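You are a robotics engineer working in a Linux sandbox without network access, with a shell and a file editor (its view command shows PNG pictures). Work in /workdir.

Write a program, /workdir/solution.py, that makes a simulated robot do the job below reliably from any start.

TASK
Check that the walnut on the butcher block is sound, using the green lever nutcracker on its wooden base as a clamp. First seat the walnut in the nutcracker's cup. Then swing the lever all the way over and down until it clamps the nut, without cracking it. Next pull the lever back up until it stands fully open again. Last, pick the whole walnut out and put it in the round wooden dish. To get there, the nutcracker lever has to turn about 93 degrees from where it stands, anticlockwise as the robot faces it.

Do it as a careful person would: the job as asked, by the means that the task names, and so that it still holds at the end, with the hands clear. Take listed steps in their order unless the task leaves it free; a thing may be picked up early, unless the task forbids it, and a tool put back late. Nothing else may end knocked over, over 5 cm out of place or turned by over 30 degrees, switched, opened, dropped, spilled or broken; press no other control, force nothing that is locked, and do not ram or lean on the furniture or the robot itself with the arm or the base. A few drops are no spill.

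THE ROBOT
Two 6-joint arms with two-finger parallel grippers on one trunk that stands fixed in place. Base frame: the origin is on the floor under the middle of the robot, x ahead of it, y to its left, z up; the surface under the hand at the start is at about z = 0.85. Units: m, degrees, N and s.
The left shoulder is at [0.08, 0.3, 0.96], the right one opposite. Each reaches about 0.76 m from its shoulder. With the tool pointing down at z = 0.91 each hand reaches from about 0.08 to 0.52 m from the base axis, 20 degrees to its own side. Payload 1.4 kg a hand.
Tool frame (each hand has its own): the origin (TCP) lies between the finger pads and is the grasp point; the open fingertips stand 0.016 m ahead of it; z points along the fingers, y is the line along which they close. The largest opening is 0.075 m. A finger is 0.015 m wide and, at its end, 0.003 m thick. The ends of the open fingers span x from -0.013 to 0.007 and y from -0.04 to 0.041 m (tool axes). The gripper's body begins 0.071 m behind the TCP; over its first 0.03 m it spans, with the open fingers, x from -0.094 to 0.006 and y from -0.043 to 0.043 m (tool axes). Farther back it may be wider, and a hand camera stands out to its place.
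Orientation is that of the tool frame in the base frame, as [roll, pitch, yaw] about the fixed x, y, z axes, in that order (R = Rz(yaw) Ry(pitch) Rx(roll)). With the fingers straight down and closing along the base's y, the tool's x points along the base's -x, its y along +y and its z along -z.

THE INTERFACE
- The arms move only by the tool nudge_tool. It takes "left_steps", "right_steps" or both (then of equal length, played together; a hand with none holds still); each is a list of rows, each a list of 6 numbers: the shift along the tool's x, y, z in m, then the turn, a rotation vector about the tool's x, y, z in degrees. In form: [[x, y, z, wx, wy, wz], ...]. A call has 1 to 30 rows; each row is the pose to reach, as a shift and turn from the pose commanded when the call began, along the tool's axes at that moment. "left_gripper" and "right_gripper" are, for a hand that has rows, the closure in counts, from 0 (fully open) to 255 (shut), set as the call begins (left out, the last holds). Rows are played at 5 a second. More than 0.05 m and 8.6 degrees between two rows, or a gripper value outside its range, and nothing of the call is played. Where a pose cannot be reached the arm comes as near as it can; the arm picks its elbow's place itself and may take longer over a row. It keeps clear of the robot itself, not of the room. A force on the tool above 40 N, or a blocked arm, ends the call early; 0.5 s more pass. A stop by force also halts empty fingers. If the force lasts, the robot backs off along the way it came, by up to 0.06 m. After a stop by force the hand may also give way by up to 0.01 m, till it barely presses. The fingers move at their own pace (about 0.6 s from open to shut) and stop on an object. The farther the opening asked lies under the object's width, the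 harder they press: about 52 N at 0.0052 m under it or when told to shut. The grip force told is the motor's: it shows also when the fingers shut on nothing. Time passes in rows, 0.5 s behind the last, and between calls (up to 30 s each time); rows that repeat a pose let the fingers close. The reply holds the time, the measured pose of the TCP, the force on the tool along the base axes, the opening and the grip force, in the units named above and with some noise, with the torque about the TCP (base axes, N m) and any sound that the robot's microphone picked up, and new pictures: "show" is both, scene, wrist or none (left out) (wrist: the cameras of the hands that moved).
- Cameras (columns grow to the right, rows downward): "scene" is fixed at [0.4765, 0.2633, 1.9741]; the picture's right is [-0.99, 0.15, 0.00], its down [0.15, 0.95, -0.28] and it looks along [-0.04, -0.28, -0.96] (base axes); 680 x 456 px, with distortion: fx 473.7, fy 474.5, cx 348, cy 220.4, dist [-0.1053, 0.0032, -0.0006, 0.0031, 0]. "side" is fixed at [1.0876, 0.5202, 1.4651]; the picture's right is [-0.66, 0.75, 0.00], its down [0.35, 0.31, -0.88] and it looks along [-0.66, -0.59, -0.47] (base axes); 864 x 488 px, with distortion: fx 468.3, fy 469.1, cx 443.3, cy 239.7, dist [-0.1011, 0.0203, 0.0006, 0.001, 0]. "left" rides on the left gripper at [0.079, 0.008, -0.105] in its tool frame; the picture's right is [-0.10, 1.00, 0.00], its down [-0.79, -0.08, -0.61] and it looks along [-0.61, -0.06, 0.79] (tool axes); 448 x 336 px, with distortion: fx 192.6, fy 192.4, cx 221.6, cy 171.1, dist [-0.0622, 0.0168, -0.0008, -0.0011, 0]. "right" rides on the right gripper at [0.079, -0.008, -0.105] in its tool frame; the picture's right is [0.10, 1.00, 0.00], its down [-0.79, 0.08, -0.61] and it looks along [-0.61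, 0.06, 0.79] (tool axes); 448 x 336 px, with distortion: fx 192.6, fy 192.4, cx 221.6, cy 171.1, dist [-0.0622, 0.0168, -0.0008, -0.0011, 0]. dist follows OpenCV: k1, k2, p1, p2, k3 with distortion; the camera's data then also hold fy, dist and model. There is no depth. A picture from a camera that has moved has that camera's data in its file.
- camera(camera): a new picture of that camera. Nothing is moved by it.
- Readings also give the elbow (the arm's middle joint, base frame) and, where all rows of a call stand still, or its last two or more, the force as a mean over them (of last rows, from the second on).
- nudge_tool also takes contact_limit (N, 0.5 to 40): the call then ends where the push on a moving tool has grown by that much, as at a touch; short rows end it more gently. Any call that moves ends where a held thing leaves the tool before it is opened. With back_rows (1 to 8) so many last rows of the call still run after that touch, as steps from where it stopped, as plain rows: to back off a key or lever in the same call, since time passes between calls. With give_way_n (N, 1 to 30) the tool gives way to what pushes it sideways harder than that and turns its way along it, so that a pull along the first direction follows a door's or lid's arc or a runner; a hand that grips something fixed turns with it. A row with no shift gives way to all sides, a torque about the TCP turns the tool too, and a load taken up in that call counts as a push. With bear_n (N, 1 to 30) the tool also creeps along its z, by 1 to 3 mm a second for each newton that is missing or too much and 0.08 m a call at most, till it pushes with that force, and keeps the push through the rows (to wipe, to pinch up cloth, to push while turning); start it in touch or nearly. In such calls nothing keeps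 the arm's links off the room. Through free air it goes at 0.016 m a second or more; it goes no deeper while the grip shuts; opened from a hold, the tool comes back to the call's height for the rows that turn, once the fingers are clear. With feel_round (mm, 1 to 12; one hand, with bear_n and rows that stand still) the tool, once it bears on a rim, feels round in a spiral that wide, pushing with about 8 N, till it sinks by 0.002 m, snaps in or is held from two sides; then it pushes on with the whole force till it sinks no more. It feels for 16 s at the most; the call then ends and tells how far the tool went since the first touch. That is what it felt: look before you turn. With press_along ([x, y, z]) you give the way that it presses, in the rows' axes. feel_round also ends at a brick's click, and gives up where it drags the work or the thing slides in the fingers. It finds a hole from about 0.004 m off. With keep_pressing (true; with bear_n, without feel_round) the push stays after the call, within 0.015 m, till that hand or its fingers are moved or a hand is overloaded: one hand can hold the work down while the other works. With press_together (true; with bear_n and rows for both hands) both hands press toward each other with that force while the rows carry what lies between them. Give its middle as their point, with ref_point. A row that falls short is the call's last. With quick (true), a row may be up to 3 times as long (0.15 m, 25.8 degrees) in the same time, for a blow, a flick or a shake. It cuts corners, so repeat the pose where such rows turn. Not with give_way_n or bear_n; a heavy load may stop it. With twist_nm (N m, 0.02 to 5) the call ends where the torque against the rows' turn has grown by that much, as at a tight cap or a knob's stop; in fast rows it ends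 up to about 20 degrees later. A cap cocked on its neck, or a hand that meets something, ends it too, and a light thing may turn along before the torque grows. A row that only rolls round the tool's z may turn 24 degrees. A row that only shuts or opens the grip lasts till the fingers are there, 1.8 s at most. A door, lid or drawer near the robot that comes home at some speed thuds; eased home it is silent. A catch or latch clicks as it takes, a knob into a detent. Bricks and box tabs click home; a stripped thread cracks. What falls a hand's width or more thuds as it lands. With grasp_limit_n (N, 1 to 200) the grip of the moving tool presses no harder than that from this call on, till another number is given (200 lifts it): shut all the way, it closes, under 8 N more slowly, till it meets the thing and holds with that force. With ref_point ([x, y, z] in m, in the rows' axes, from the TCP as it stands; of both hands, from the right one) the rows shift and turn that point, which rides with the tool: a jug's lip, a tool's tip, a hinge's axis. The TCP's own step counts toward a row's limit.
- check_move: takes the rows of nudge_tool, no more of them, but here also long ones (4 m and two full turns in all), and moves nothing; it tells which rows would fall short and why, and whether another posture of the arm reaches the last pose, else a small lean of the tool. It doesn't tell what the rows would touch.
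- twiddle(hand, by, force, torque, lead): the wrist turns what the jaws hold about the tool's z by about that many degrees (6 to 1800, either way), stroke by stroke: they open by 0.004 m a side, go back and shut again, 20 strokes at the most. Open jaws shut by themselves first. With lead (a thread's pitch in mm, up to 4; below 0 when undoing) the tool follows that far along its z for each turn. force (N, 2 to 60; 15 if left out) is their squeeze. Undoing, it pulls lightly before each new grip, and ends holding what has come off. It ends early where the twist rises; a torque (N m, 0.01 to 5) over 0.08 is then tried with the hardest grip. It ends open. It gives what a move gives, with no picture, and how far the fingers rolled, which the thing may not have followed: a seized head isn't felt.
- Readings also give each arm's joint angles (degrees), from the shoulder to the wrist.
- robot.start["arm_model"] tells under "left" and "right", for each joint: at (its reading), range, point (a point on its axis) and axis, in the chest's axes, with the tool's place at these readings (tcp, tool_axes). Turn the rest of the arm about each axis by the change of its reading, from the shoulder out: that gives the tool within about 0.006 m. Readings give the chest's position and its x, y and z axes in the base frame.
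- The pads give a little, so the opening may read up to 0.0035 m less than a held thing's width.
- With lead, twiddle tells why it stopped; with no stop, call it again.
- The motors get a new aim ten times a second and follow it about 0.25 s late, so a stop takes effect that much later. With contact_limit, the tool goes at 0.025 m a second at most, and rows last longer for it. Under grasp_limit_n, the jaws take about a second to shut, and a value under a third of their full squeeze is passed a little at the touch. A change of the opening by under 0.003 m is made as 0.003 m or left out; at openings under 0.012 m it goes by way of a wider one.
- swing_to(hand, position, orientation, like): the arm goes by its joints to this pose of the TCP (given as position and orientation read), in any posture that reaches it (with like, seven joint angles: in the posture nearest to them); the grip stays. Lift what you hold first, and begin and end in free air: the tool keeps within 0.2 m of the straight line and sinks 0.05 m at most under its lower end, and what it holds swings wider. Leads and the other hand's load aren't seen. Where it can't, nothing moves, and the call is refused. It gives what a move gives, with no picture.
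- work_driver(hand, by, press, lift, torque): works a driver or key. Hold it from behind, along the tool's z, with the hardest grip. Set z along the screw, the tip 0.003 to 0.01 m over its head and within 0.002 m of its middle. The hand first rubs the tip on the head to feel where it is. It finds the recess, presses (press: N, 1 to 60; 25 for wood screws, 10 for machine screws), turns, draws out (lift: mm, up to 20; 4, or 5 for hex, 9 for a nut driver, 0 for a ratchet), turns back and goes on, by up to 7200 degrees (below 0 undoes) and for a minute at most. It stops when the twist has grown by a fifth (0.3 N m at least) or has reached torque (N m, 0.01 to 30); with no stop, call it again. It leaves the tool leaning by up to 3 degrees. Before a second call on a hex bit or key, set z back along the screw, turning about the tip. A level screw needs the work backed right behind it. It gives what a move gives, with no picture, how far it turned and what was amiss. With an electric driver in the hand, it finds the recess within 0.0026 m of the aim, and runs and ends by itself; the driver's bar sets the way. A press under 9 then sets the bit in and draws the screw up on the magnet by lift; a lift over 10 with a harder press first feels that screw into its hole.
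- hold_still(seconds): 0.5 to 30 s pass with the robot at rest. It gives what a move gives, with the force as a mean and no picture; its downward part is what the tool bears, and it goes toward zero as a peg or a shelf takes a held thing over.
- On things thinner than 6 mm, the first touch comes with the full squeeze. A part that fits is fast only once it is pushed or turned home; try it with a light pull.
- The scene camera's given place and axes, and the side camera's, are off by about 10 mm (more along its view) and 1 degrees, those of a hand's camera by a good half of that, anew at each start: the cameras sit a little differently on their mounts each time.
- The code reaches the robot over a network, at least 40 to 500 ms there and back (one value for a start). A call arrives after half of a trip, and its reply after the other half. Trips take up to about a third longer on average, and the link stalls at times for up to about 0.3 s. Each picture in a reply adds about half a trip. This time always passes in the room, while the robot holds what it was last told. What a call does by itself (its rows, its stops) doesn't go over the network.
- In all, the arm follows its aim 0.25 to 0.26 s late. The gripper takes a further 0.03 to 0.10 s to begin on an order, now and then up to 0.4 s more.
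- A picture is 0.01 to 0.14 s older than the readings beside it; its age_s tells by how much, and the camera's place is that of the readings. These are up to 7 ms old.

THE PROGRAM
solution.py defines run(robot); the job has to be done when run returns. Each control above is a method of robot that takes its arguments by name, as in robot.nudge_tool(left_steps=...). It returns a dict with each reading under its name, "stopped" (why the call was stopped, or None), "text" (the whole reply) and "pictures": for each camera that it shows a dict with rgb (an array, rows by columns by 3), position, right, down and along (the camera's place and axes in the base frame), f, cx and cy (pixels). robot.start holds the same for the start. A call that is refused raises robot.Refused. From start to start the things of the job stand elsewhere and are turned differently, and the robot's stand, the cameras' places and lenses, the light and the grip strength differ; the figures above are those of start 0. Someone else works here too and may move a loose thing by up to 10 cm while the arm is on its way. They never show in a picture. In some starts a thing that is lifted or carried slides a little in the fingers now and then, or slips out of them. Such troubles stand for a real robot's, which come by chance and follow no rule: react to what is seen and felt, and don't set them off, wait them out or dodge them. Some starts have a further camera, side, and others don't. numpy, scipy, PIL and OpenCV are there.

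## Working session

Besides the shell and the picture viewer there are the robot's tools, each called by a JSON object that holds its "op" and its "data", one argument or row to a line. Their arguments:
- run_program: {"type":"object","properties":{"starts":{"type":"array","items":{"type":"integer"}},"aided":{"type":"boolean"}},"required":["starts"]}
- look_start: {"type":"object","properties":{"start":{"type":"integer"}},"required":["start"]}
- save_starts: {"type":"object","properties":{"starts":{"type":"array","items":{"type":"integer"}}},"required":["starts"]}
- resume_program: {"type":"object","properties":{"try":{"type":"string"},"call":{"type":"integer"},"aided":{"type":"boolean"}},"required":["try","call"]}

Start 0 reads:
clock: 0.0
left_position: [0.3977, 0.2977, 0.8852]
left_orientation: [-179.6, 0.2, 179.5]
left_force: [0.3, 0.7, -0.1]
left_ft_torque: [-0.01, 0.02, -0.01]
left_opening: 0.075
left_gripper_force: 0.0
left_joint angles: [0.2, 26.7, 0.0, 93.2, 59.9, 89.6, -0.3]
left_elbow: [0.1989, 0.2989, 1.1958]
right_position: [0.3972, -0.302, 0.8842]
right_orientation: [179.9, 0.0, -180.0]
right_force: [0.2, -0.3, 0.0]
right_ft_torque: [-0.02, -0.01, 0.02]
right_opening: 0.075
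right_gripper_force: 0.1
right_joint angles: [-0.3, 26.8, 0.0, 93.3, 59.9, 89.9, -0.3]
right_elbow: [0.1988, -0.3012, 1.1961]
chest position: [0.0, -0.0002, 0.9598]
chest axes: [[1.0, 0.0, 0.0], [0.0, 1.0, 0.0], [0.0, 0.0, 1.0]]
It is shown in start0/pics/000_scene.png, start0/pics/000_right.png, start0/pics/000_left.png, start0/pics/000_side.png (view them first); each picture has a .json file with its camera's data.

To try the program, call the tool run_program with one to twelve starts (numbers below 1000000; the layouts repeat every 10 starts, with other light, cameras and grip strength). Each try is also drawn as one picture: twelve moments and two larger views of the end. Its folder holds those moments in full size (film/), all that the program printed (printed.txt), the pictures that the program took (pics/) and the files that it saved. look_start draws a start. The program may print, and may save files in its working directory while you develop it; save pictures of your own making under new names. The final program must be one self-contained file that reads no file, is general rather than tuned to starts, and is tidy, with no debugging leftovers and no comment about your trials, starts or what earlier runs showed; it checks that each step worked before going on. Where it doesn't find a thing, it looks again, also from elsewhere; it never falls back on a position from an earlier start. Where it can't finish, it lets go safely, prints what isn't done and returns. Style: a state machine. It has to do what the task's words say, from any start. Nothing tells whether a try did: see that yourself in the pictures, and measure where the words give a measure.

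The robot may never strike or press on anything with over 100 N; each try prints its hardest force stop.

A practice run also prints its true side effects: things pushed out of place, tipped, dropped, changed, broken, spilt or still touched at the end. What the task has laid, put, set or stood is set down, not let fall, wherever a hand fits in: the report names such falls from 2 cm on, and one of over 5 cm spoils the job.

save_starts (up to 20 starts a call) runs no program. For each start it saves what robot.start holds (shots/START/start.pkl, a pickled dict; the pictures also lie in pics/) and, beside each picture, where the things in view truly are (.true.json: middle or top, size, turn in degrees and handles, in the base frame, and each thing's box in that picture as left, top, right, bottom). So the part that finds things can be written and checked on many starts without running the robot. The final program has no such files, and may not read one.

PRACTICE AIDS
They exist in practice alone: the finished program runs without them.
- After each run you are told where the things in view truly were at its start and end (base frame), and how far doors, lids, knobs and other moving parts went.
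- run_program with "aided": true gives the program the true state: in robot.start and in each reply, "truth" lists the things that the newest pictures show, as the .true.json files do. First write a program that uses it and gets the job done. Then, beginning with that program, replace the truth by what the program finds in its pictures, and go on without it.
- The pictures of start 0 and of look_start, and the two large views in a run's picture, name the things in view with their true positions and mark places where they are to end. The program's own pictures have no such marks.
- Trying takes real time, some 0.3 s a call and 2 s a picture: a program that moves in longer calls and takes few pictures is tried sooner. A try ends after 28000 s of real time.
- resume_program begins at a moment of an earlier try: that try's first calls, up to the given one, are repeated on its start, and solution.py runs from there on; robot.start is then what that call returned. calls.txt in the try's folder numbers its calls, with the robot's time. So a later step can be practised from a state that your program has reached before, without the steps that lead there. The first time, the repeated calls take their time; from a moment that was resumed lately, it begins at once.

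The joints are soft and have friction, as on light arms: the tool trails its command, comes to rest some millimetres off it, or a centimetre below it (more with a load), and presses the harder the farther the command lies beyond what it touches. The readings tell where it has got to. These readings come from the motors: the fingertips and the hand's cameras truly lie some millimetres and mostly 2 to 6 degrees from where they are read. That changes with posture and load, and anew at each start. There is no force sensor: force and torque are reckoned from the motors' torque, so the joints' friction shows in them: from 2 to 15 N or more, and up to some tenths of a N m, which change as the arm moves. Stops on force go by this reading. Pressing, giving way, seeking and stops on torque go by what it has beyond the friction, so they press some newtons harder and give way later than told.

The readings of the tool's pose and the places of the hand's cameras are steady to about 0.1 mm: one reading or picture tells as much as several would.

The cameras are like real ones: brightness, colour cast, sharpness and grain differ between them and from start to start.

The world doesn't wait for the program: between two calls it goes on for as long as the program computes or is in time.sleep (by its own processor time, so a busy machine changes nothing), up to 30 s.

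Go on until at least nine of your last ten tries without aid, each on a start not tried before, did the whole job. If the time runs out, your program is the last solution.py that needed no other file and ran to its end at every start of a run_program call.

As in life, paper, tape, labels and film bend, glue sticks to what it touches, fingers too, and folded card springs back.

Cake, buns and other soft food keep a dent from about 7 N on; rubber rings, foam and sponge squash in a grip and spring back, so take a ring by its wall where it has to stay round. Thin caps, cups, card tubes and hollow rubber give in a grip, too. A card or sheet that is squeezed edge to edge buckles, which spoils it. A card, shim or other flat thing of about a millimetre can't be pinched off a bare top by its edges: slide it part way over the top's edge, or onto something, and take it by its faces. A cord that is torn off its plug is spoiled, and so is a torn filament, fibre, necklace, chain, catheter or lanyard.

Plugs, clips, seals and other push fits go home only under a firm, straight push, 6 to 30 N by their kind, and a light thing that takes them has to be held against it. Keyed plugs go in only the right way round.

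```bash
cd /workdir; ls -laR . | head -50; cat start0/pics/*.json
```

```text
.:
total 16
drwxr-xr-x  4 agent agent 4096 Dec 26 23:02 .
drwxr-xr-x 22 root  root  4096 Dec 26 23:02 ..
drwxr-xr-x  2 agent agent 4096 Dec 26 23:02 pics
drwxr-xr-x  3 agent agent 4096 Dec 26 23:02 start0

./pics:
total 8
drwxr-xr-x 2 agent agent 4096 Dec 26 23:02 .
drwxr-xr-x 4 agent agent 4096 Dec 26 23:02 ..

./start0:
total 12
drwxr-xr-x 3 agent agent 4096 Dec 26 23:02 .
drwxr-xr-x 4 agent agent 4096 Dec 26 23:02 ..
drwxr-xr-x 2 agent agent 4096 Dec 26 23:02 pics

./start0/pics:
total 1480
drwxr-xr-x 2 agent agent   4096 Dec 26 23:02 .
drwxr-xr-x 3 agent agent   4096 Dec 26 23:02 ..
-rw-r--r-- 1 agent agent    278 Jan  1  1970 000_left.json
-rw-r--r-- 1 agent agent 222314 Jan  1  1970 000_left.png
-rw-r--r-- 1 agent agent    278 Jan  1  1970 000_right.json
-rw-r--r-- 1 agent agent 218914 Jan  1  1970 000_right.png
-rw-r--r-- 1 agent agent    276 Jan  1  1970 000_scene.json
-rw-r--r-- 1 agent agent 391820 Jan  1  1970 000_scene.png
-rw-r--r-- 1 agent agent    274 Jan  1  1970 000_side.json
-rw-r--r-- 1 agent agent 648291 Jan  1  1970 000_side.png
{"position": [0.318, 0.3066, 0.9898], "right": [0.1076, 0.9942, -0.0059], "down": [0.7847, -0.0813, 0.6145], "along": [0.6104, -0.0707, -0.7889], "f": 192.6, "cx": 221.6, "cy": 171.1, "fy": 192.4, "dist": [-0.0622, 0.0168, -0.0008, -0.0011, 0], "model": "radial", "age_s": 0.02}{"position": [0.318, -0.3102, 0.9891], "right": [-0.0967, 0.9953, 0.0016], "down": [0.7879, 0.0756, 0.6112], "along": [0.6082, 0.0604, -0.7915], "f": 192.6, "cx": 221.6, "cy": 171.1, "fy": 192.4, "dist": [-0.0622, 0.0168, -0.0008, -0.0011, 0], "model": "radial", "age_s": 0.021}{"position": [0.4765, 0.2633, 1.9741], "right": [-0.988, 0.1545, 0.0], "down": [0.1481, 0.9474, -0.2836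], "along": [-0.0438, -0.2802, -0.9589], "f": 473.7, "cx": 348.0, "cy": 220.4, "fy": 474.5, "dist": [-0.1053, 0.0032, -0.0006, 0.0031, 0], "model": "radial", "age_s": 0.079}{"position": [1.0876, 0.5202, 1.4651], "right": [-0.6645, 0.7473, 0.0], "down": [0.3502, 0.3115, -0.8834], "along": [-0.6601, -0.587, -0.4687], "f": 468.3, "cx": 443.3, "cy": 239.7, "fy": 469.1, "dist": [-0.1011, 0.0203, 0.0006, 0.001, 0], "model": "radial", "age_s": 0.074}
```

View /workdir/start0/pics/000_scene.png

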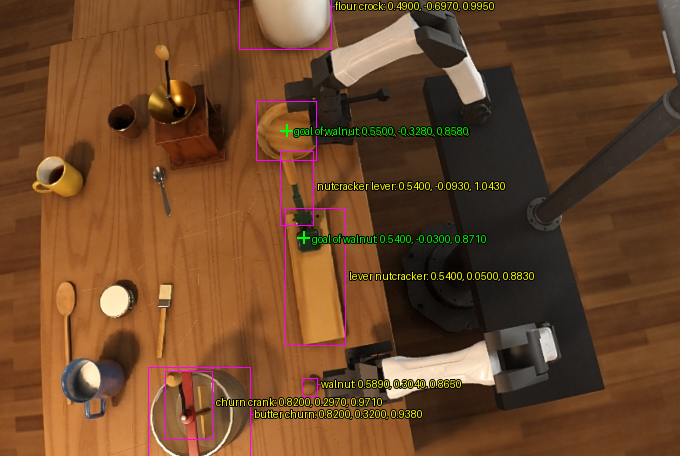

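View /workdir/start0/pics/000_side.png

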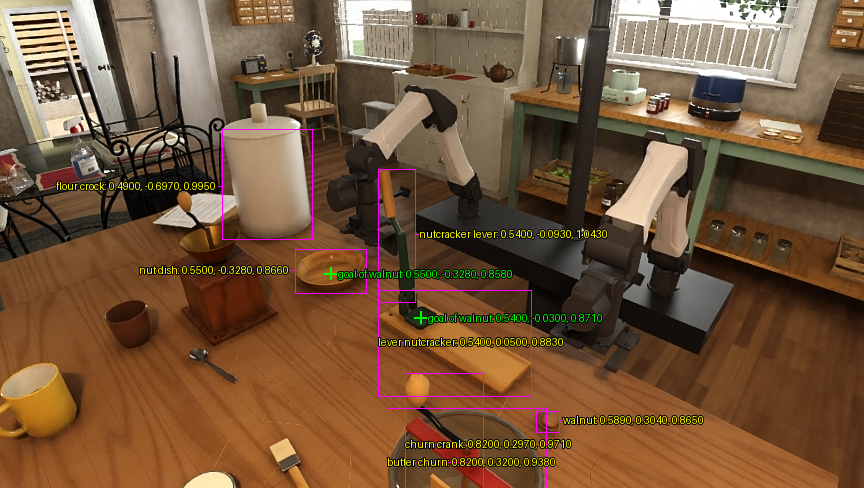

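View /workdir/start0/pics/000_left.png

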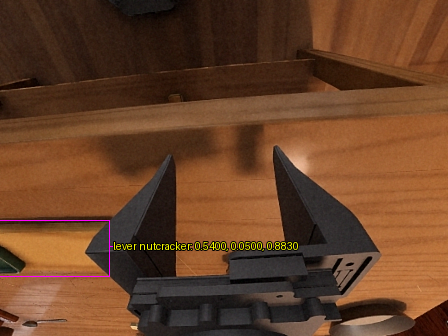

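View /workdir/start0/pics/000_right.png

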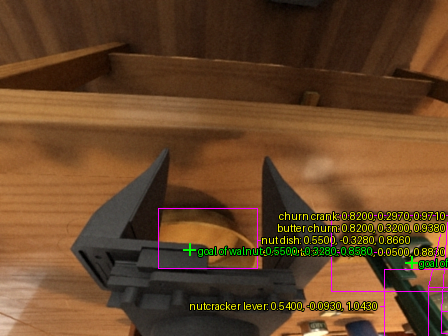

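{"op": "save_starts", "data": {
  "starts": [0,1,2,3,4,5,6,7,8,9,10,11,12,13,14,15,16,17,18,19]
}}

```text
shots/0: start.pkl, pics/000_scene.true.json, pics/000_right.true.json, pics/000_left.true.json, pics/000_side.true.json
shots/1: start.pkl, pics/000_scene.true.json, pics/000_right.true.json, pics/000_left.true.json, pics/000_side.true.json
shots/2: start.pkl, pics/000_scene.true.json, pics/000_right.true.json, pics/000_left.true.json, pics/000_side.true.json
shots/3: start.pkl, pics/000_scene.true.json, pics/000_right.true.json, pics/000_left.true.json, pics/000_side.true.json
shots/4: start.pkl, pics/000_scene.true.json, pics/000_right.true.json, pics/000_left.true.json, pics/000_side.true.json
shots/5: start.pkl, pics/000_scene.true.json, pics/000_right.true.json, pics/000_left.true.json, pics/000_side.true.json
shots/6: start.pkl, pics/000_scene.true.json, pics/000_right.true.json, pics/000_left.true.json, pics/000_side.true.json
shots/7: start.pkl, pics/000_scene.true.json, pics/000_right.true.json, pics/000_left.true.json, pics/000_side.true.json
shots/8: start.pkl, pics/000_scene.true.json, pics/000_right.true.json, pics/000_left.true.json, pics/000_side.true.json
shots/9: start.pkl, pics/000_scene.true.json, pics/000_right.true.json, pics/000_left.true.json, pics/000_side.true.json
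shots/10: start.pkl, pics/000_scene.true.json, pics/000_right.true.json, pics/000_left.true.json, pics/000_side.true.json
shots/11: start.pkl, pics/000_scene.true.json, pics/000_right.true.json, pics/000_left.true.json, pics/000_side.true.json
shots/12: start.pkl, pics/000_scene.true.json, pics/000_right.true.json, pics/000_left.true.json, pics/000_side.true.json
shots/13: start.pkl, pics/000_scene.true.json, pics/000_right.true.json, pics/000_left.true.json, pics/000_side.true.json
shots/14: start.pkl, pics/000_scene.true.json, pics/000_right.true.json, pics/000_left.true.json, pics/000_side.true.json
shots/15: start.pkl, pics/000_scene.true.json, pics/000_right.true.json, pics/000_left.true.json, pics/000_side.true.json
shots/16: start.pkl, pics/000_scene.true.json, pics/000_right.true.json, pics/000_left.true.json, pics/000_side.true.json
shots/17: start.pkl, pics/000_scene.true.json, pics/000_right.true.json, pics/000_left.true.json, pics/000_side.true.json
shots/18: start.pkl, pics/000_scene.true.json, pics/000_right.true.json, pics/000_left.true.json, pics/000_side.true.json
shots/19: start.pkl, pics/000_scene.true.json, pics/000_right.true.json, pics/000_left.true.json, pics/000_side.true.json
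```

```bash
cd /workdir; ls shots/0 shots/0/pics; cat shots/0/pics/000_scene.true.json; echo; cat shots/1/pics/000_scene.true.json; python3 -c "
import pickle
d=pickle.load(open('shots/0/start.pkl','rb'))
for k,v in d.items():
    if k=='pictures':
        for c,p in v.items(): print(c,{a:(b if a!='rgb' else b.shape) for a,b in p.items()})
    else: print(k,':',v)
"; nproc; free -g; python3 -V; pip list 2>/dev/null | head -50
```

```text
shots/0:
pics
start.pkl

shots/0/pics:
000_left.json
000_left.png
000_left.true.json
000_right.json
000_right.png
000_right.true.json
000_scene.json
000_scene.png
000_scene.true.json
000_side.json
000_side.png
000_side.true.json
{"time_s": 0.0, "things": [{"name": "walnut", "centre": [0.589, 0.304, 0.865], "size": [0.037, 0.029, 0.029], "yaw": 76.0, "tilt": 0, "foot_top_z": [0.85, 0.879], "box": [302, 378, 317, 396]}, {"name": "nutcracker cup", "top": [0.54, -0.03, 0.871], "size": [0.044, 0.048], "yaw": 90.0}, {"name": "nutcracker lever", "centre": [0.54, -0.093, 1.043], "handles": [[0.54, -0.116, 1.13]], "moves": "turns", "axis": [1.0, 0.0, 0.0], "pivot": [0.54, -0.068, 0.905], "now": 95.0, "shut_open": [-9.0, 95.0], "box": [280, 151, 313, 225]}, {"name": "nut dish", "centre": [0.55, -0.328, 0.866], "size": [0.17, 0.17, 0.032], "yaw": 160.0, "tilt": 0, "foot_top_z": [0.85, 0.882], "box": [256, 101, 316, 160]}, {"name": "lever nutcracker", "centre": [0.54, 0.05, 0.883], "size": [0.32, 0.1, 0.066], "yaw": 90.0, "tilt": 0, "foot_top_z": [0.85, 0.916], "box": [285, 208, 345, 345]}, {"name": "flour crock", "centre": [0.49, -0.697, 0.995], "size": [0.208, 0.206, 0.29], "yaw": 180.0, "tilt": 0, "foot_top_z": [0.85, 1.14], "box": [239, -39, 331, 49]}, {"name": "butter churn", "centre": [0.82, 0.32, 0.938], "size": [0.176, 0.172, 0.176], "yaw":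 -90.0, "tilt": 0, "foot_top_z": [0.85, 1.026], "box": [148, 367, 250, 464]}, {"name": "churn crank", "centre": [0.82, 0.297, 0.971], "handles": [[0.82, 0.245, 1.07]], "moves": "turns", "axis": [0.0, 0.0, -1.0], "pivot": [0.82, 0.32, 1.034], "now": -0.0, "shut_open": [0.0, 360.0], "box": [165, 371, 212, 439]}]}
{"time_s": 0.0, "things": [{"name": "walnut", "centre": [0.526, 0.168, 0.865], "size": [0.037, 0.029, 0.029], "yaw": -16.0, "tilt": 0, "foot_top_z": [0.85, 0.879], "box": [364, 359, 385, 378]}, {"name": "nutcracker cup", "top": [0.54, -0.13, 0.871], "size": [0.044, 0.048], "yaw": 90.0}, {"name": "nutcracker lever", "centre": [0.54, -0.193, 1.043], "handles": [[0.54, -0.216, 1.13]], "moves": "turns", "axis": [1.0, 0.0, 0.0], "pivot": [0.54, -0.168, 0.905], "now": 95.0, "shut_open": [-9.0, 95.0], "box": [241, 135, 292, 223]}, {"name": "nut dish", "centre": [0.622, -0.347, 0.866], "size": [0.17, 0.17, 0.032], "yaw": 114.0, "tilt": 0, "foot_top_z": [0.85, 0.882], "box": [169, 129, 251, 207]}, {"name": "lever nutcracker", "centre": [0.54, -0.05, 0.883], "size": [0.32, 0.1, 0.066], "yaw": 90.0, "tilt": 0, "foot_top_z": [0.85, 0.916], "box": [255, 196, 375, 358]}, {"name": "tin cup", "centre": [0.797, -0.47, 0.892], "size": [0.08, 0.076, 0.06], "yaw": -180.0, "tilt": 0, "foot_top_z": [0.862, 0.922]}, {"name": "butter churn", "centre": [0.82, 0.22, 0.938], "size": [0.176, 0.172, 0.176], "yaw": -90.0, "tilt": 0, "foot_top_z": [0.85, 1.026], "box": [187, 422, 298, 470]}, {"name": "churn crank", "centre": [0.82, 0.197, 0.971], "handles": [[0.82, 0.145, 1.07]], "moves": "turns", "axis": [0.0, 0.0, -1.0], "pivot": [0.82, 0.22, 1.034], "now": -0.0, "shut_open": [0.0, 360.0], "box": [196, 438, 249, 469]}]}stopped : None
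text : clock: 0.0
left_position: [0.3977, 0.2977, 0.8852]
left_orientation: [-179.6, 0.2, 179.5]
left_force: [0.3, 0.7, -0.1]
left_ft_torque: [-0.01, 0.02, -0.01]
left_opening: 0.075
left_gripper_force: 0.0
left_joint angles: [0.2, 26.7, 0.0, 93.2, 59.9, 89.6, -0.3]
left_elbow: [0.1989, 0.2989, 1.1958]
right_position: [0.3972, -0.302, 0.8842]
right_orientation: [179.9, 0.0, -180.0]
right_force: [0.2, -0.3, 0.0]
right_ft_torque: [-0.02, -0.01, 0.02]
right_opening: 0.075
right_gripper_force: 0.1
right_joint angles: [-0.3, 26.8, 0.0, 93.3, 59.9, 89.9, -0.3]
right_elbow: [0.1988, -0.3012, 1.1961]
chest position: [0.0, -0.0002, 0.9598]
chest axes: [[1.0, 0.0, 0.0], [0.0, 1.0, 0.0], [0.0, 0.0, 1.0]]
clock : 0.0
left_position : [0.3977, 0.2977, 0.8852]
left_orientation : [-179.6, 0.2, 179.5]
left_force : [0.3, 0.7, -0.1]
left_ft_torque : [-0.01, 0.02, -0.01]
left_opening : 0.075
left_gripper_force : 0.0
left_joint angles : [0.2, 26.7, 0.0, 93.2, 59.9, 89.6, -0.3]
left_elbow : [0.1989, 0.2989, 1.1958]
right_position : [0.3972, -0.302, 0.8842]
right_orientation : [179.9, 0.0, -180.0]
right_force : [0.2, -0.3, 0.0]
right_ft_torque : [-0.02, -0.01, 0.02]
right_opening : 0.075
right_gripper_force : 0.1
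right_joint angles : [-0.3, 26.8, 0.0, 93.3, 59.9, 89.9, -0.3]
right_elbow : [0.1988, -0.3012, 1.1961]
chest position : [0.0, -0.0002, 0.9598]
chest axes : [[1.0, 0.0, 0.0], [0.0, 1.0, 0.0], [0.0, 0.0, 1.0]]
scene {'position': array([0.4765, 0.2633, 1.9741]), 'right': array([-0.988 ,  0.1545,  0.    ]), 'down': array([ 0.1481,  0.9474, -0.2836]), 'along': array([-0.0438, -0.2802, -0.9589]), 'f': 473.7, 'cx': 348.0, 'cy': 220.4, 'fy': 474.5, 'dist': array([-0.1053,  0.0032, -0.0006,  0.0031,  0.    ]), 'model': 'radial', 'age_s': 0.079, 'rgb': (456, 680, 3)}
right {'position': array([ 0.318 , -0.3102,  0.9891]), 'right': array([-0.0967,  0.9953,  0.0016]), 'down': array([0.7879, 0.0756, 0.6112]), 'along': array([ 0.6082,  0.0604, -0.7915]), 'f': 192.6, 'cx': 221.6, 'cy': 171.1, 'fy': 192.4, 'dist': array([-0.0622,  0.0168, -0.0008, -0.0011,  0.    ]), 'model': 'radial', 'age_s': 0.021, 'rgb': (336, 448, 3)}
left {'position': array([0.318 , 0.3066, 0.9898]), 'right': array([ 0.1076,  0.9942, -0.0059]), 'down': array([ 0.7847, -0.0813,  0.6145]), 'along': array([ 0.6104, -0.0707, -0.7889]), 'f': 192.6, 'cx': 221.6, 'cy': 171.1, 'fy': 192.4, 'dist': array([-0.0622,  0.0168, -0.0008, -0.0011,  0.    ]), 'model': 'radial', 'age_s': 0.02, 'rgb': (336, 448, 3)}
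side {'position': array([1.0876, 0.5202, 1.4651]), 'right': array([-0.6645,  0.7473,  0.    ]), 'down': array([ 0.3502,  0.3115, -0.8834]), 'along': array([-0.6601, -0.587 , -0.4687]), 'f': 468.3, 'cx': 443.3, 'cy': 239.7, 'fy': 469.1, 'dist': array([-0.1011,  0.0203,  0.0006,  0.001 ,  0.    ]), 'model': 'radial', 'age_s': 0.074, 'rgb': (488, 864, 3)}
arm_model : {'left': {'at': [0.25, 26.7, 0.0, 93.2, 59.89, 89.64, -0.28], 'range': [[-148.0, 173.0], [-88.0, 118.0], [0.0, 0.0], [2.0, 175.0], [-88.0, 88.0], [2.0, 178.0], [-118.0, 118.0]], 'point': [[0.06, 0.3, -0.0409], [0.08, 0.2999, 0.0], [0.08, 0.2999, 0.0], [0.1986, 0.2994, 0.2359], [0.4409, 0.2983, 0.1658], [0.4807, 0.2982, 0.0919], [0.4413, 0.2981, 0.0565]], 'axis': [[0.0, 0.0, -1.0], [0.0044, 1.0, 0.0], [0.0, 0.0, 0.0], [0.0044, 1.0, 0.0], [0.0044, 1.0, 0.0], [1.0, -0.0044, 0.0037], [-0.0037, 0.0063, 1.0]], 'slides': [False, False, False, False, False, False, False], 'tcp': [0.3978, 0.2977, -0.0747], 'tool_axes': [[-1.0, 0.0092, -0.0037], [0.0092, 0.9999, -0.0063], [0.0037, -0.0063, -1.0]]}, 'right': {'at': [-0.32, 26.81, 0.0, 93.31, 59.87, 89.93, -0.32], 'range': [[-148.0, 173.0], [-88.0, 118.0], [0.0, 0.0], [2.0, 175.0], [-88.0, 88.0], [2.0, 178.0], [-118.0, 118.0]], 'point': [[0.06, -0.3, -0.0409], [0.08, -0.3001, 0.0], [0.08, -0.3001, 0.0], [0.1991, -0.3008, 0.2356], [0.4411, -0.3021, 0.1646], [0.4806, -0.3024, 0.0906], [0.4411, -0.3021, 0.0553]], 'axis': [[0.0, 0.0, 1.0], [0.0056, 1.0, 0.0], [0.0, 0.0, 0.0], [0.0056, 1.0, 0.0], [0.0056, 1.0, 0.0], [-1.0, 0.0056, -0.0002], [0.0002, 0.0012, -1.0]], 'slides': [False, False, False, False, False, False, False], 'tcp': [0.3972, -0.3019, -0.0757], 'tool_axes': [[-1.0, 0.0001, -0.0002], [0.0001, 1.0, 0.0012], [0.0002, 0.0012, -1.0]]}}
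2
               total        used        free      shared  buff/cache   available
Mem:               3           0           3           0           0           3
Swap:              0           0           0
Python 3.13.15
```

```bash
cd /workdir; python3 -c "
import pickle,json,numpy as np
for s in range(20):
    d=pickle.load(open(f'shots/{s}/start.pkl','rb'))
    t=json.load(open(f'shots/{s}/pics/000_scene.true.json'))['things']
    print('--',s,list(d['pictures']),d['left_position'],d['right_position'],d['chest position'],d['pictures']['scene']['position'],d['pictures']['scene']['along'],d['pictures']['scene']['f'],d['pictures']['scene']['rgb'].shape, d['pictures'].get('side',{}).get('position'))
    if s<10 or s==10:
      for x in t:
        print('    ',x['name'],x.get('centre',x.get('top')),x.get('size'),x.get('yaw'),x.get('pivot',''),x.get('axis',''),x.get('now',''),x.get('handles',''))
"; python3 -c "import cv2,scipy,numpy;print(cv2.__version__,scipy.__version__,numpy.__version__)"; python3 -c "import torch" ; python3 -c "import sklearn"; python3 -c "import matplotlib"; python3 -c "import mujoco"; which gcc g++
```

```text
-- 0 ['scene', 'right', 'left', 'side'] [0.3977, 0.2977, 0.8852] [0.3972, -0.302, 0.8842] [0.0, -0.0002, 0.9598] [0.4765 0.2633 1.9741] [-0.0438 -0.2802 -0.9589] 473.7 (456, 680, 3) [1.0876 0.5202 1.4651]
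     walnut [0.589, 0.304, 0.865] [0.037, 0.029, 0.029] 76.0    
     nutcracker cup [0.54, -0.03, 0.871] [0.044, 0.048] 90.0    
     nutcracker lever [0.54, -0.093, 1.043] None None [0.54, -0.068, 0.905] [1.0, 0.0, 0.0] 95.0 [[0.54, -0.116, 1.13]]
     nut dish [0.55, -0.328, 0.866] [0.17, 0.17, 0.032] 160.0    
     lever nutcracker [0.54, 0.05, 0.883] [0.32, 0.1, 0.066] 90.0    
     flour crock [0.49, -0.697, 0.995] [0.208, 0.206, 0.29] 180.0    
     butter churn [0.82, 0.32, 0.938] [0.176, 0.172, 0.176] -90.0    
     churn crank [0.82, 0.297, 0.971] None None [0.82, 0.32, 1.034] [0.0, 0.0, -1.0] -0.0 [[0.82, 0.245, 1.07]]
-- 1 ['scene', 'right', 'left', 'side'] [0.393, 0.3, 0.8912] [0.3983, -0.303, 0.8836] [0.0, 0.0001, 0.96] [0.577  0.1635 1.9827] [-0.1323 -0.2378 -0.9623] 577.8 (456, 680, 3) [0.8012 1.0284 1.6084]
     walnut [0.526, 0.168, 0.865] [0.037, 0.029, 0.029] -16.0    
     nutcracker cup [0.54, -0.13, 0.871] [0.044, 0.048] 90.0    
     nutcracker lever [0.54, -0.193, 1.043] None None [0.54, -0.168, 0.905] [1.0, 0.0, 0.0] 95.0 [[0.54, -0.216, 1.13]]
     nut dish [0.622, -0.347, 0.866] [0.17, 0.17, 0.032] 114.0    
     lever nutcracker [0.54, -0.05, 0.883] [0.32, 0.1, 0.066] 90.0    
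     tin cup [0.797, -0.47, 0.892] [0.08, 0.076, 0.06] -180.0    
     butter churn [0.82, 0.22, 0.938] [0.176, 0.172, 0.176] -90.0    
     churn crank [0.82, 0.197, 0.971] None None [0.82, 0.22, 1.034] [0.0, 0.0, -1.0] -0.0 [[0.82, 0.145, 1.07]]
-- 2 ['scene', 'right', 'left', 'side'] [0.3079, 0.2997, 0.8853] [0.3069, -0.3004, 0.8846] [-0.0001, -0.0002, 0.96] [0.2558 0.0767 1.9825] [ 0.196  -0.1058 -0.9749] 577.8 (456, 680, 3) [ 1.5158 -0.1436  1.5783]
     walnut [0.403, 0.256, 0.865] [0.037, 0.029, 0.029] -103.0    
     nutcracker cup [0.54, -0.03, 0.871] [0.044, 0.048] 90.0    
     nutcracker lever [0.54, -0.093, 1.043] None None [0.54, -0.068, 0.905] [1.0, 0.0, 0.0] 95.0 [[0.54, -0.116, 1.13]]
     nut dish [0.488, -0.32, 0.866] [0.17, 0.17, 0.032] 155.0    
     lever nutcracker [0.54, 0.05, 0.883] [0.32, 0.1, 0.066] 90.0    
     flour crock [0.49, -0.697, 0.995] [0.208, 0.206, 0.29] 180.0    
-- 3 ['scene', 'right', 'left', 'side'] [0.3515, 0.507, 0.8878] [0.397, -0.3023, 0.8845] [-0.0, -0.0002, 0.96] [0.7013 0.3488 2.0262] [-0.2605 -0.322  -0.9102] 549.0 (456, 680, 3) [1.661  0.3453 1.6558]
     walnut [0.51, 0.278, 0.865] [0.037, 0.029, 0.029] 48.0    
     nutcracker cup [0.54, -0.08, 0.871] [0.044, 0.048] 90.0    
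     nutcracker lever [0.54, -0.143, 1.043] None None [0.54, -0.118, 0.905] [1.0, 0.0, 0.0] 95.0 [[0.54, -0.166, 1.13]]
     nut dish [0.585, -0.313, 0.866] [0.17, 0.17, 0.032] 39.0    
     lever nutcracker [0.54, 0.0, 0.883] [0.32, 0.1, 0.066] 90.0    
     tin cup [0.797, -0.42, 0.892] [0.08, 0.076, 0.06] -180.0    
-- 4 ['scene', 'right', 'left', 'side'] [0.3967, 0.2973, 0.8854] [0.3938, -0.3001, 0.8848] [-0.0001, 0.0, 0.9601] [0.5655 0.0027 1.9474] [-0.16   -0.0096 -0.9871] 575.0 (456, 680, 3) [ 1.1961 -0.3149  1.2432]
     walnut [0.403, 0.234, 0.865] [0.037, 0.029, 0.029] 33.0    
     nutcracker cup [0.54, -0.03, 0.871] [0.044, 0.048] 90.0    
     nutcracker lever [0.54, -0.093, 1.043] None None [0.54, -0.068, 0.905] [1.0, 0.0, 0.0] 95.0 [[0.54, -0.116, 1.13]]
     nut dish [0.619, -0.215, 0.866] [0.17, 0.17, 0.032] 176.0    
     lever nutcracker [0.54, 0.05, 0.883] [0.32, 0.1, 0.066] 90.0    
     flour crock [0.49, -0.697, 0.995] [0.208, 0.206, 0.29] 180.0    
     butter churn [0.82, 0.32, 0.938] [0.176, 0.172, 0.176] -90.0    
     churn crank [0.82, 0.297, 0.971] None None [0.82, 0.32, 1.034] [0.0, 0.0, -1.0] -0.0 [[0.82, 0.245, 1.07]]
-- 5 ['scene', 'right', 'left', 'side'] [0.3974, 0.3004, 0.8856] [0.3979, -0.3023, 0.8845] [0.0002, -0.0001, 0.96] [7.3320e-01 1.7000e-03 1.9233e+00] [-0.3661 -0.064  -0.9284] 577.8 (456, 680, 3) [ 1.255  -0.0638  1.2907]
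     walnut [0.394, 0.204, 0.865] [0.037, 0.029, 0.029] -13.0    
     nutcracker cup [0.54, -0.08, 0.871] [0.044, 0.048] 90.0    
     nutcracker lever [0.54, -0.143, 1.043] None None [0.54, -0.118, 0.905] [1.0, 0.0, 0.0] 95.0 [[0.54, -0.166, 1.13]]
     nut dish [0.533, -0.305, 0.866] [0.17, 0.17, 0.032] 48.0    
     lever nutcracker [0.54, 0.0, 0.883] [0.32, 0.1, 0.066] 90.0    
     tin cup [0.797, -0.42, 0.892] [0.08, 0.076, 0.06] -180.0    
     butter churn [0.82, 0.27, 0.938] [0.176, 0.172, 0.176] -90.0    
     churn crank [0.82, 0.247, 0.971] None None [0.82, 0.27, 1.034] [0.0, 0.0, -1.0] -0.0 [[0.82, 0.195, 1.07]]
-- 6 ['scene', 'right', 'left', 'side'] [0.3926, 0.2998, 0.8893] [0.3976, -0.2978, 0.8844] [-0.0001, -0.0001, 0.96] [0.4855 0.048  1.9651] [-0.1077 -0.0777 -0.9911] 577.8 (456, 680, 3) [ 1.2284 -0.109   1.4149]
     walnut [0.455, 0.208, 0.865] [0.037, 0.029, 0.029] 104.0    
     nutcracker cup [0.54, -0.03, 0.871] [0.044, 0.048] 90.0    
     nutcracker lever [0.54, -0.093, 1.043] None None [0.54, -0.068, 0.905] [1.0, 0.0, 0.0] 95.0 [[0.54, -0.116, 1.13]]
     nut dish [0.551, -0.242, 0.866] [0.17, 0.17, 0.032] 138.0    
     lever nutcracker [0.54, 0.05, 0.883] [0.32, 0.1, 0.066] 90.0    
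     tin cup [0.797, -0.37, 0.892] [0.08, 0.076, 0.06] -180.0    
     flour crock [0.49, -0.697, 0.995] [0.208, 0.206, 0.29] 180.0    
     butter churn [0.82, 0.32, 0.938] [0.176, 0.172, 0.176] -90.0    
     churn crank [0.82, 0.297, 0.971] None None [0.82, 0.32, 1.034] [0.0, 0.0, -1.0] -0.0 [[0.82, 0.245, 1.07]]
-- 7 ['scene', 'right', 'left', 'side'] [0.3008, 0.3, 0.8884] [0.3073, -0.3019, 0.8845] [-0.0001, -0.0, 0.96] [ 0.2339 -0.164   1.9607] [ 0.113   0.1809 -0.977 ] 533.1 (456, 680, 3) [ 1.2113 -0.1281  1.25  ]
     walnut [0.395, 0.267, 0.865] [0.037, 0.029, 0.029] 8.0    
     nutcracker cup [0.54, -0.03, 0.871] [0.044, 0.048] 90.0    
     nutcracker lever [0.54, -0.093, 1.043] None None [0.54, -0.068, 0.905] [1.0, 0.0, 0.0] 95.0 [[0.54, -0.116, 1.13]]
     nut dish [0.474, -0.263, 0.866] [0.17, 0.17, 0.032] 130.0    
     lever nutcracker [0.54, 0.05, 0.883] [0.32, 0.1, 0.066] 90.0    
     flour crock [0.49, -0.697, 0.995] [0.208, 0.206, 0.29] 180.0    
-- 8 ['scene', 'right', 'left', 'side'] [0.3984, 0.3031, 0.8854] [0.3941, -0.2978, 0.8843] [-0.0, 0.0, 0.96] [0.4164 0.057  1.9876] [ 0.0935 -0.0444 -0.9946] 577.8 (456, 680, 3) [ 1.6048 -0.1375  1.6128]
     walnut [0.59, 0.255, 0.865] [0.037, 0.029, 0.029] 129.0    
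     nutcracker cup [0.54, -0.03, 0.871] [0.044, 0.048] 90.0    
     nutcracker lever [0.54, -0.093, 1.043] None None [0.54, -0.068, 0.905] [1.0, 0.0, 0.0] 95.0 [[0.54, -0.116, 1.13]]
     nut dish [0.58, -0.304, 0.866] [0.17, 0.17, 0.032] -75.0    
     lever nutcracker [0.54, 0.05, 0.883] [0.32, 0.1, 0.066] 90.0    
     tin cup [0.797, -0.37, 0.892] [0.08, 0.076, 0.06] -180.0    
     flour crock [0.49, -0.697, 0.995] [0.208, 0.206, 0.29] 180.0    
     butter churn [0.82, 0.32, 0.938] [0.176, 0.172, 0.176] -90.0    
     churn crank [0.82, 0.297, 0.971] None None [0.82, 0.32, 1.034] [0.0, 0.0, -1.0] -0.0 [[0.82, 0.245, 1.07]]
-- 9 ['scene', 'right', 'left', 'side'] [0.3969, 0.2974, 0.8858] [0.3068, -0.3007, 0.8846] [-0.0, -0.0001, 0.96] [ 0.1311 -0.0936  1.9548] [ 0.3125  0.1099 -0.9435] 577.8 (456, 680, 3) [1.2141 0.2321 1.3525]
     walnut [0.568, 0.274, 0.865] [0.037, 0.029, 0.029] 177.0    
     nutcracker cup [0.54, -0.03, 0.871] [0.044, 0.048] 90.0    
     nutcracker lever [0.54, -0.093, 1.043] None None [0.54, -0.068, 0.905] [1.0, 0.0, 0.0] 95.0 [[0.54, -0.116, 1.13]]
     nut dish [0.477, -0.249, 0.866] [0.17, 0.17, 0.032] 26.0    
     lever nutcracker [0.54, 0.05, 0.883] [0.32, 0.1, 0.066] 90.0    
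     butter churn [0.82, 0.32, 0.938] [0.176, 0.172, 0.176] -90.0    
     churn crank [0.82, 0.297, 0.971] None None [0.82, 0.32, 1.034] [0.0, 0.0, -1.0] -0.0 [[0.82, 0.245, 1.07]]
     flour crock [0.49, -0.697, 0.995] [0.208, 0.206, 0.29] 180.0    
-- 10 ['scene', 'right', 'left', 'side'] [0.3978, 0.3011, 0.8855] [0.3972, -0.3021, 0.8843] [0.0002, -0.0001, 0.9599] [0.458  0.3075 1.956 ] [-0.0275 -0.3272 -0.9445] 469.9 (456, 680, 3) [1.2181 0.3303 1.4731]
     walnut [0.589, 0.304, 0.865] [0.037, 0.029, 0.029] 76.0    
     nutcracker cup [0.54, -0.03, 0.871] [0.044, 0.048] 90.0    
     nutcracker lever [0.54, -0.093, 1.043] None None [0.54, -0.068, 0.905] [1.0, 0.0, 0.0] 95.0 [[0.54, -0.116, 1.13]]
     nut dish [0.55, -0.328, 0.866] [0.17, 0.17, 0.032] 160.0    
     lever nutcracker [0.54, 0.05, 0.883] [0.32, 0.1, 0.066] 90.0    
     flour crock [0.49, -0.697, 0.995] [0.208, 0.206, 0.29] 180.0    
     butter churn [0.82, 0.32, 0.938] [0.176, 0.172, 0.176] -90.0    
     churn crank [0.82, 0.297, 0.971] None None [0.82, 0.32, 1.034] [0.0, 0.0, -1.0] -0.0 [[0.82, 0.245, 1.07]]
-- 11 ['scene', 'right', 'left', 'side'] [0.3937, 0.3009, 0.8925] [0.3984, -0.3029, 0.8837] [-0.0001, -0.0002, 0.9602] [0.5161 0.2025 1.9731] [-0.0732 -0.2836 -0.9561] 570.0 (456, 680, 3) [ 1.3654 -0.259   1.3039]
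-- 12 ['scene', 'right', 'left', 'side'] [0.308, 0.3003, 0.8851] [0.3067, -0.3004, 0.8846] [-0.0001, -0.0001, 0.96] [ 0.2367 -0.1399  1.9886] [ 0.1473  0.1433 -0.9787] 553.7 (456, 680, 3) [ 1.1853 -0.1535  1.458 ]
-- 13 ['scene', 'right', 'left', 'side'] [0.3513, 0.5076, 0.8868] [0.3973, -0.3011, 0.8843] [0.0001, 0.0001, 0.9601] [0.1142 0.0906 2.03  ] [ 0.3383 -0.1021 -0.9355] 577.8 (456, 680, 3) [1.303  0.5192 1.3589]
-- 14 ['scene', 'right', 'left', 'side'] [0.3966, 0.3013, 0.8859] [0.3939, -0.2974, 0.8846] [-0.0001, 0.0001, 0.96] [0.5839 0.0395 1.945 ] [-0.1933 -0.0524 -0.9797] 577.8 (456, 680, 3) [1.2094 0.1658 1.3794]
-- 15 ['scene', 'right', 'left', 'side'] [0.3971, 0.3006, 0.8858] [0.3979, -0.3024, 0.8846] [-0.0, -0.0001, 0.9599] [ 0.5038 -0.0387  1.9892] [-0.1165 -0.0095 -0.9932] 577.8 (456, 680, 3) [ 1.5344 -0.3011  1.507 ]
-- 16 ['scene', 'right', 'left', 'side'] [0.3923, 0.2997, 0.8922] [0.3974, -0.2993, 0.8842] [0.0001, -0.0001, 0.9599] [0.4658 0.0353 1.9669] [-0.0882 -0.065  -0.994 ] 577.8 (456, 680, 3) [ 1.2511 -0.1599  1.3171]
-- 17 ['scene', 'right', 'left', 'side'] [0.3017, 0.3016, 0.8895] [0.3072, -0.2999, 0.8846] [-0.0001, 0.0002, 0.9601] [ 0.6764 -0.0453  1.9232] [-0.3332  0.0454 -0.9418] 577.8 (456, 680, 3) [ 1.474  -0.3449  1.4997]
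-- 18 ['scene', 'right', 'left', 'side'] [0.3978, 0.3004, 0.8851] [0.3939, -0.2978, 0.8842] [0.0, 0.0, 0.96] [0.2407 0.1197 1.9425] [ 0.2854 -0.1117 -0.9519] 577.8 (456, 680, 3) [0.7409 0.7371 1.3892]
-- 19 ['scene', 'right', 'left', 'side'] [0.3971, 0.3003, 0.8866] [0.3064, -0.3003, 0.8844] [0.0, 0.0001, 0.9601] [-0.063  -0.0101  2.2564] [ 0.4157  0.0102 -0.9094] 577.8 (456, 680, 3) [ 1.2462 -0.2406  1.2769]
4.12.0 1.16.1 2.3.5Traceback (most recent call last):
  File "<string>", line 1, in <module>
    import torch
ModuleNotFoundError: No module named 'torch'
Traceback (most recent call last):
  File "<string>", line 1, in <module>
    import sklearn
ModuleNotFoundError: No module named 'sklearn'
Traceback (most recent call last):
  File "<string>", line 1, in <module>
    import matplotlib
ModuleNotFoundError: No module named 'matplotlib'
which: no gcc in (/usr/local/sbin:/usr/local/bin:/usr/sbin:/usr/bin:/sbin:/bin)
which: no g++ in (/usr/local/sbin:/usr/local/bin:/usr/sbin:/usr/bin:/sbin:/bin)
```

```bash
cd /workdir; mkdir -p v; python3 -c "
import pickle,numpy as np,cv2
ims=[]
for s in range(20):
    d=pickle.load(open(f'shots/{s}/start.pkl','rb'))
    im=d['pictures']['scene']['rgb'][:,:,::-1].copy()
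    im=cv2.resize(im,(680,456))
    cv2.putText(im,str(s),(5,25),0,1,(0,255,0),2)
    ims.append(im)
for k in range(4):
    a=ims[k*6:k*6+6]
    while len(a)<6:a.append(np.zeros_like(ims[0]))
    cv2.imwrite(f'v/sc{k}.png',np.vstack([np.hstack(a[i*2:i*2+2]) for i in range(3)]))
"
```

```text
(no output)
```

View /workdir/v/sc0.png

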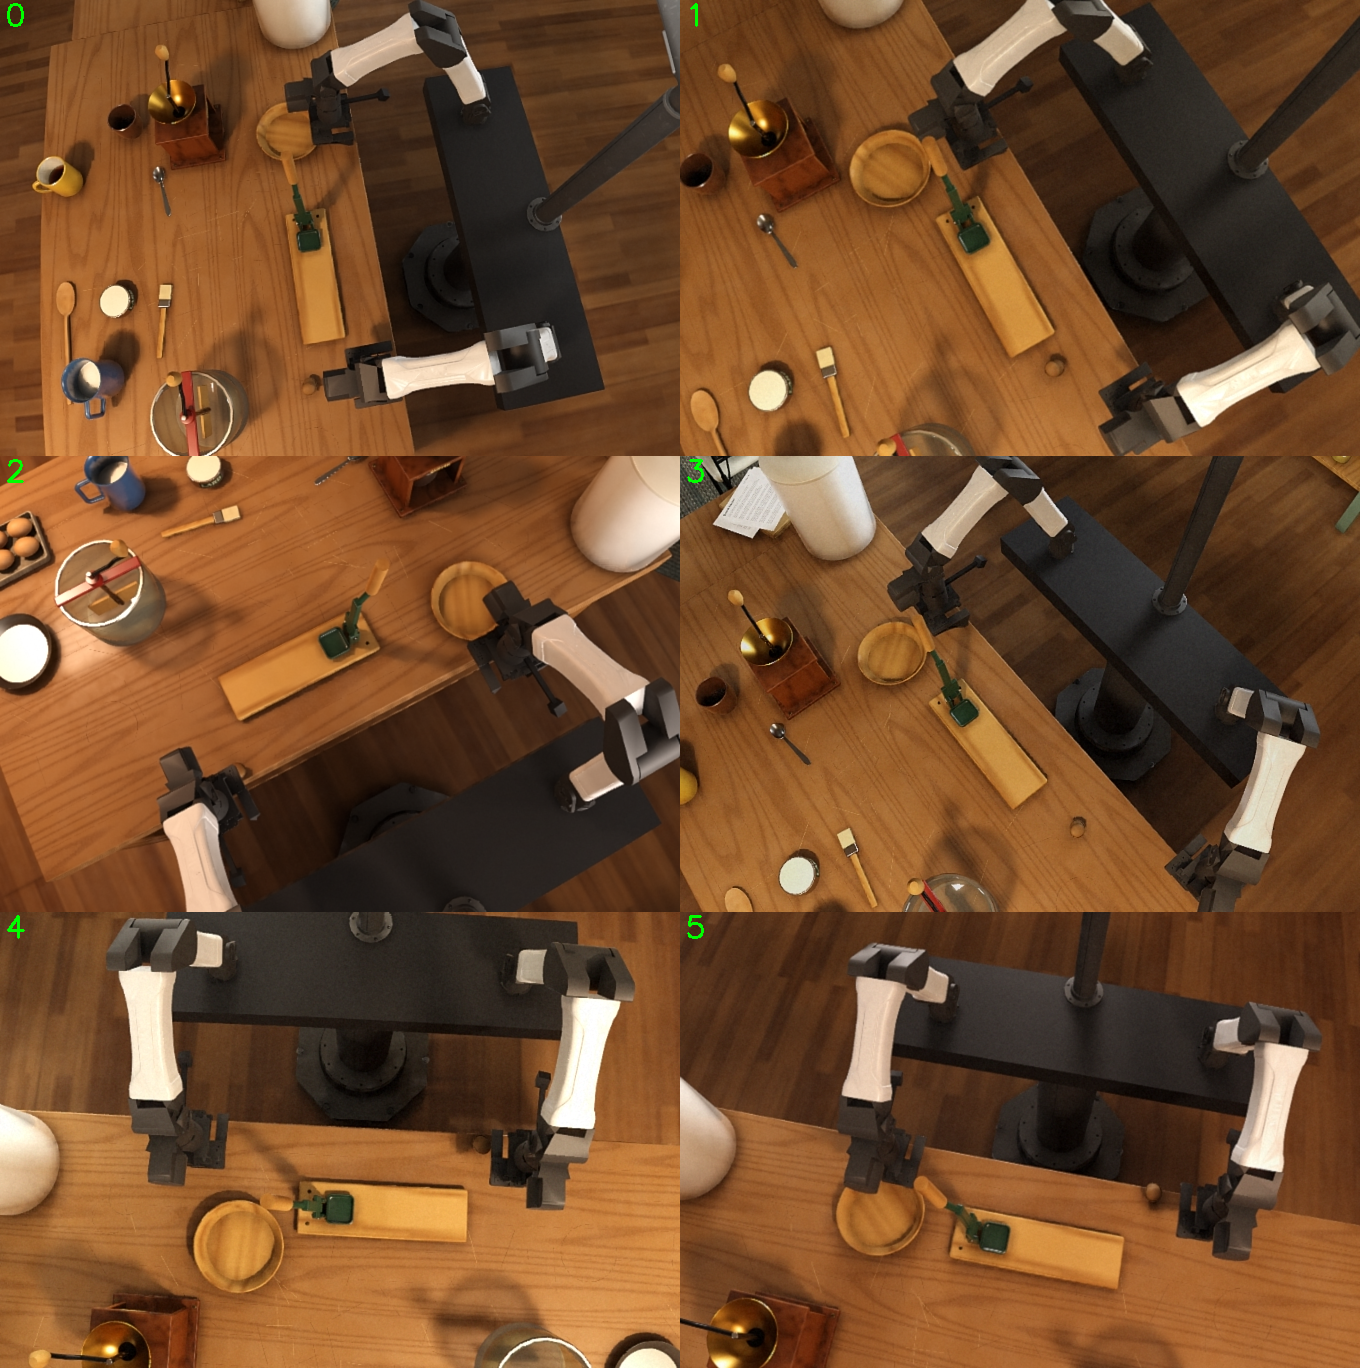

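View /workdir/v/sc1.png

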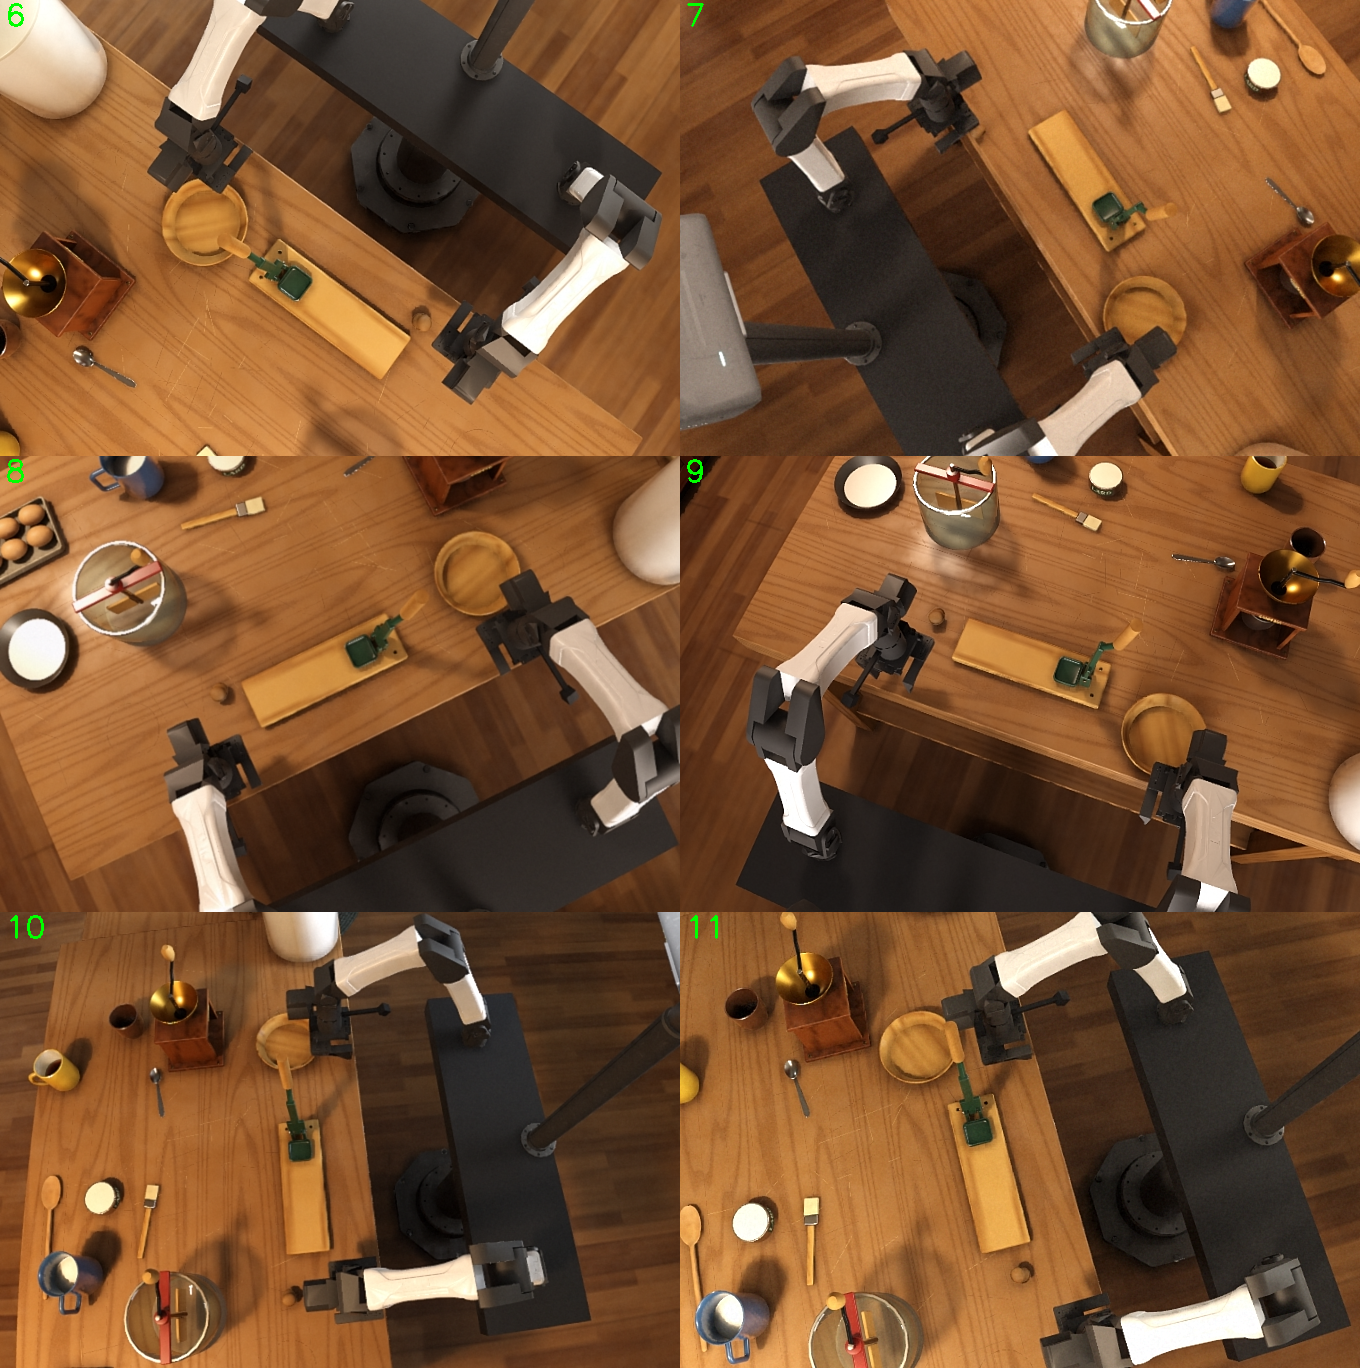

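```bash
cd /workdir; cat > lib.py <<'EOF'
import pickle, json, numpy as np, cv2
def load(s):
    d=pickle.load(open(f'/workdir/shots/{s}/start.pkl','rb'))
    t={}
    for c in d['pictures']:
        for x in json.load(open(f'/workdir/shots/{s}/pics/000_{c}.true.json'))['things']:
            t.setdefault(x['name'],x)
    return d,t
def proj(p,X):
    X=np.atleast_2d(np.asarray(X,float))-np.asarray(p['position'])
    x=X@np.asarray(p['right']);y=X@np.asarray(p['down']);z=X@np.asarray(p['along'])
    x=x/z;y=y/z;k1,k2,p1,p2,k3=p['dist'];r2=x*x+y*y
    g=1+k1*r2+k2*r2*r2+k3*r2**3
    xd=x*g+2*p1*x*y+p2*(r2+2*x*x);yd=y*g+p1*(r2+2*y*y)+2*p2*x*y
    return np.stack([p['f']*xd+p['cx'],p['fy']*yd+p['cy']],-1)
EOF
python3 -c "
from lib import *
ims=[]
for s in [4,5,7,9,16,19]:
    d,t=load(s)
    p=d['pictures']['side']
    c=np.array(t['nutcracker lever']['pivot'])+[0,0.03,0.09]
    u,v=proj(p,c)[0]
    im=p['rgb'][:,:,::-1]
    M=np.array([[2.6,0,250-2.6*u],[0,2.6,330-2.6*v]])
    ims.append(cv2.warpAffine(im,M,(500,660),flags=cv2.INTER_CUBIC))
cv2.imwrite('v/a.png',np.vstack([np.hstack(ims[:3]),np.hstack(ims[3:])]))
"
```

```text
(no output)
```

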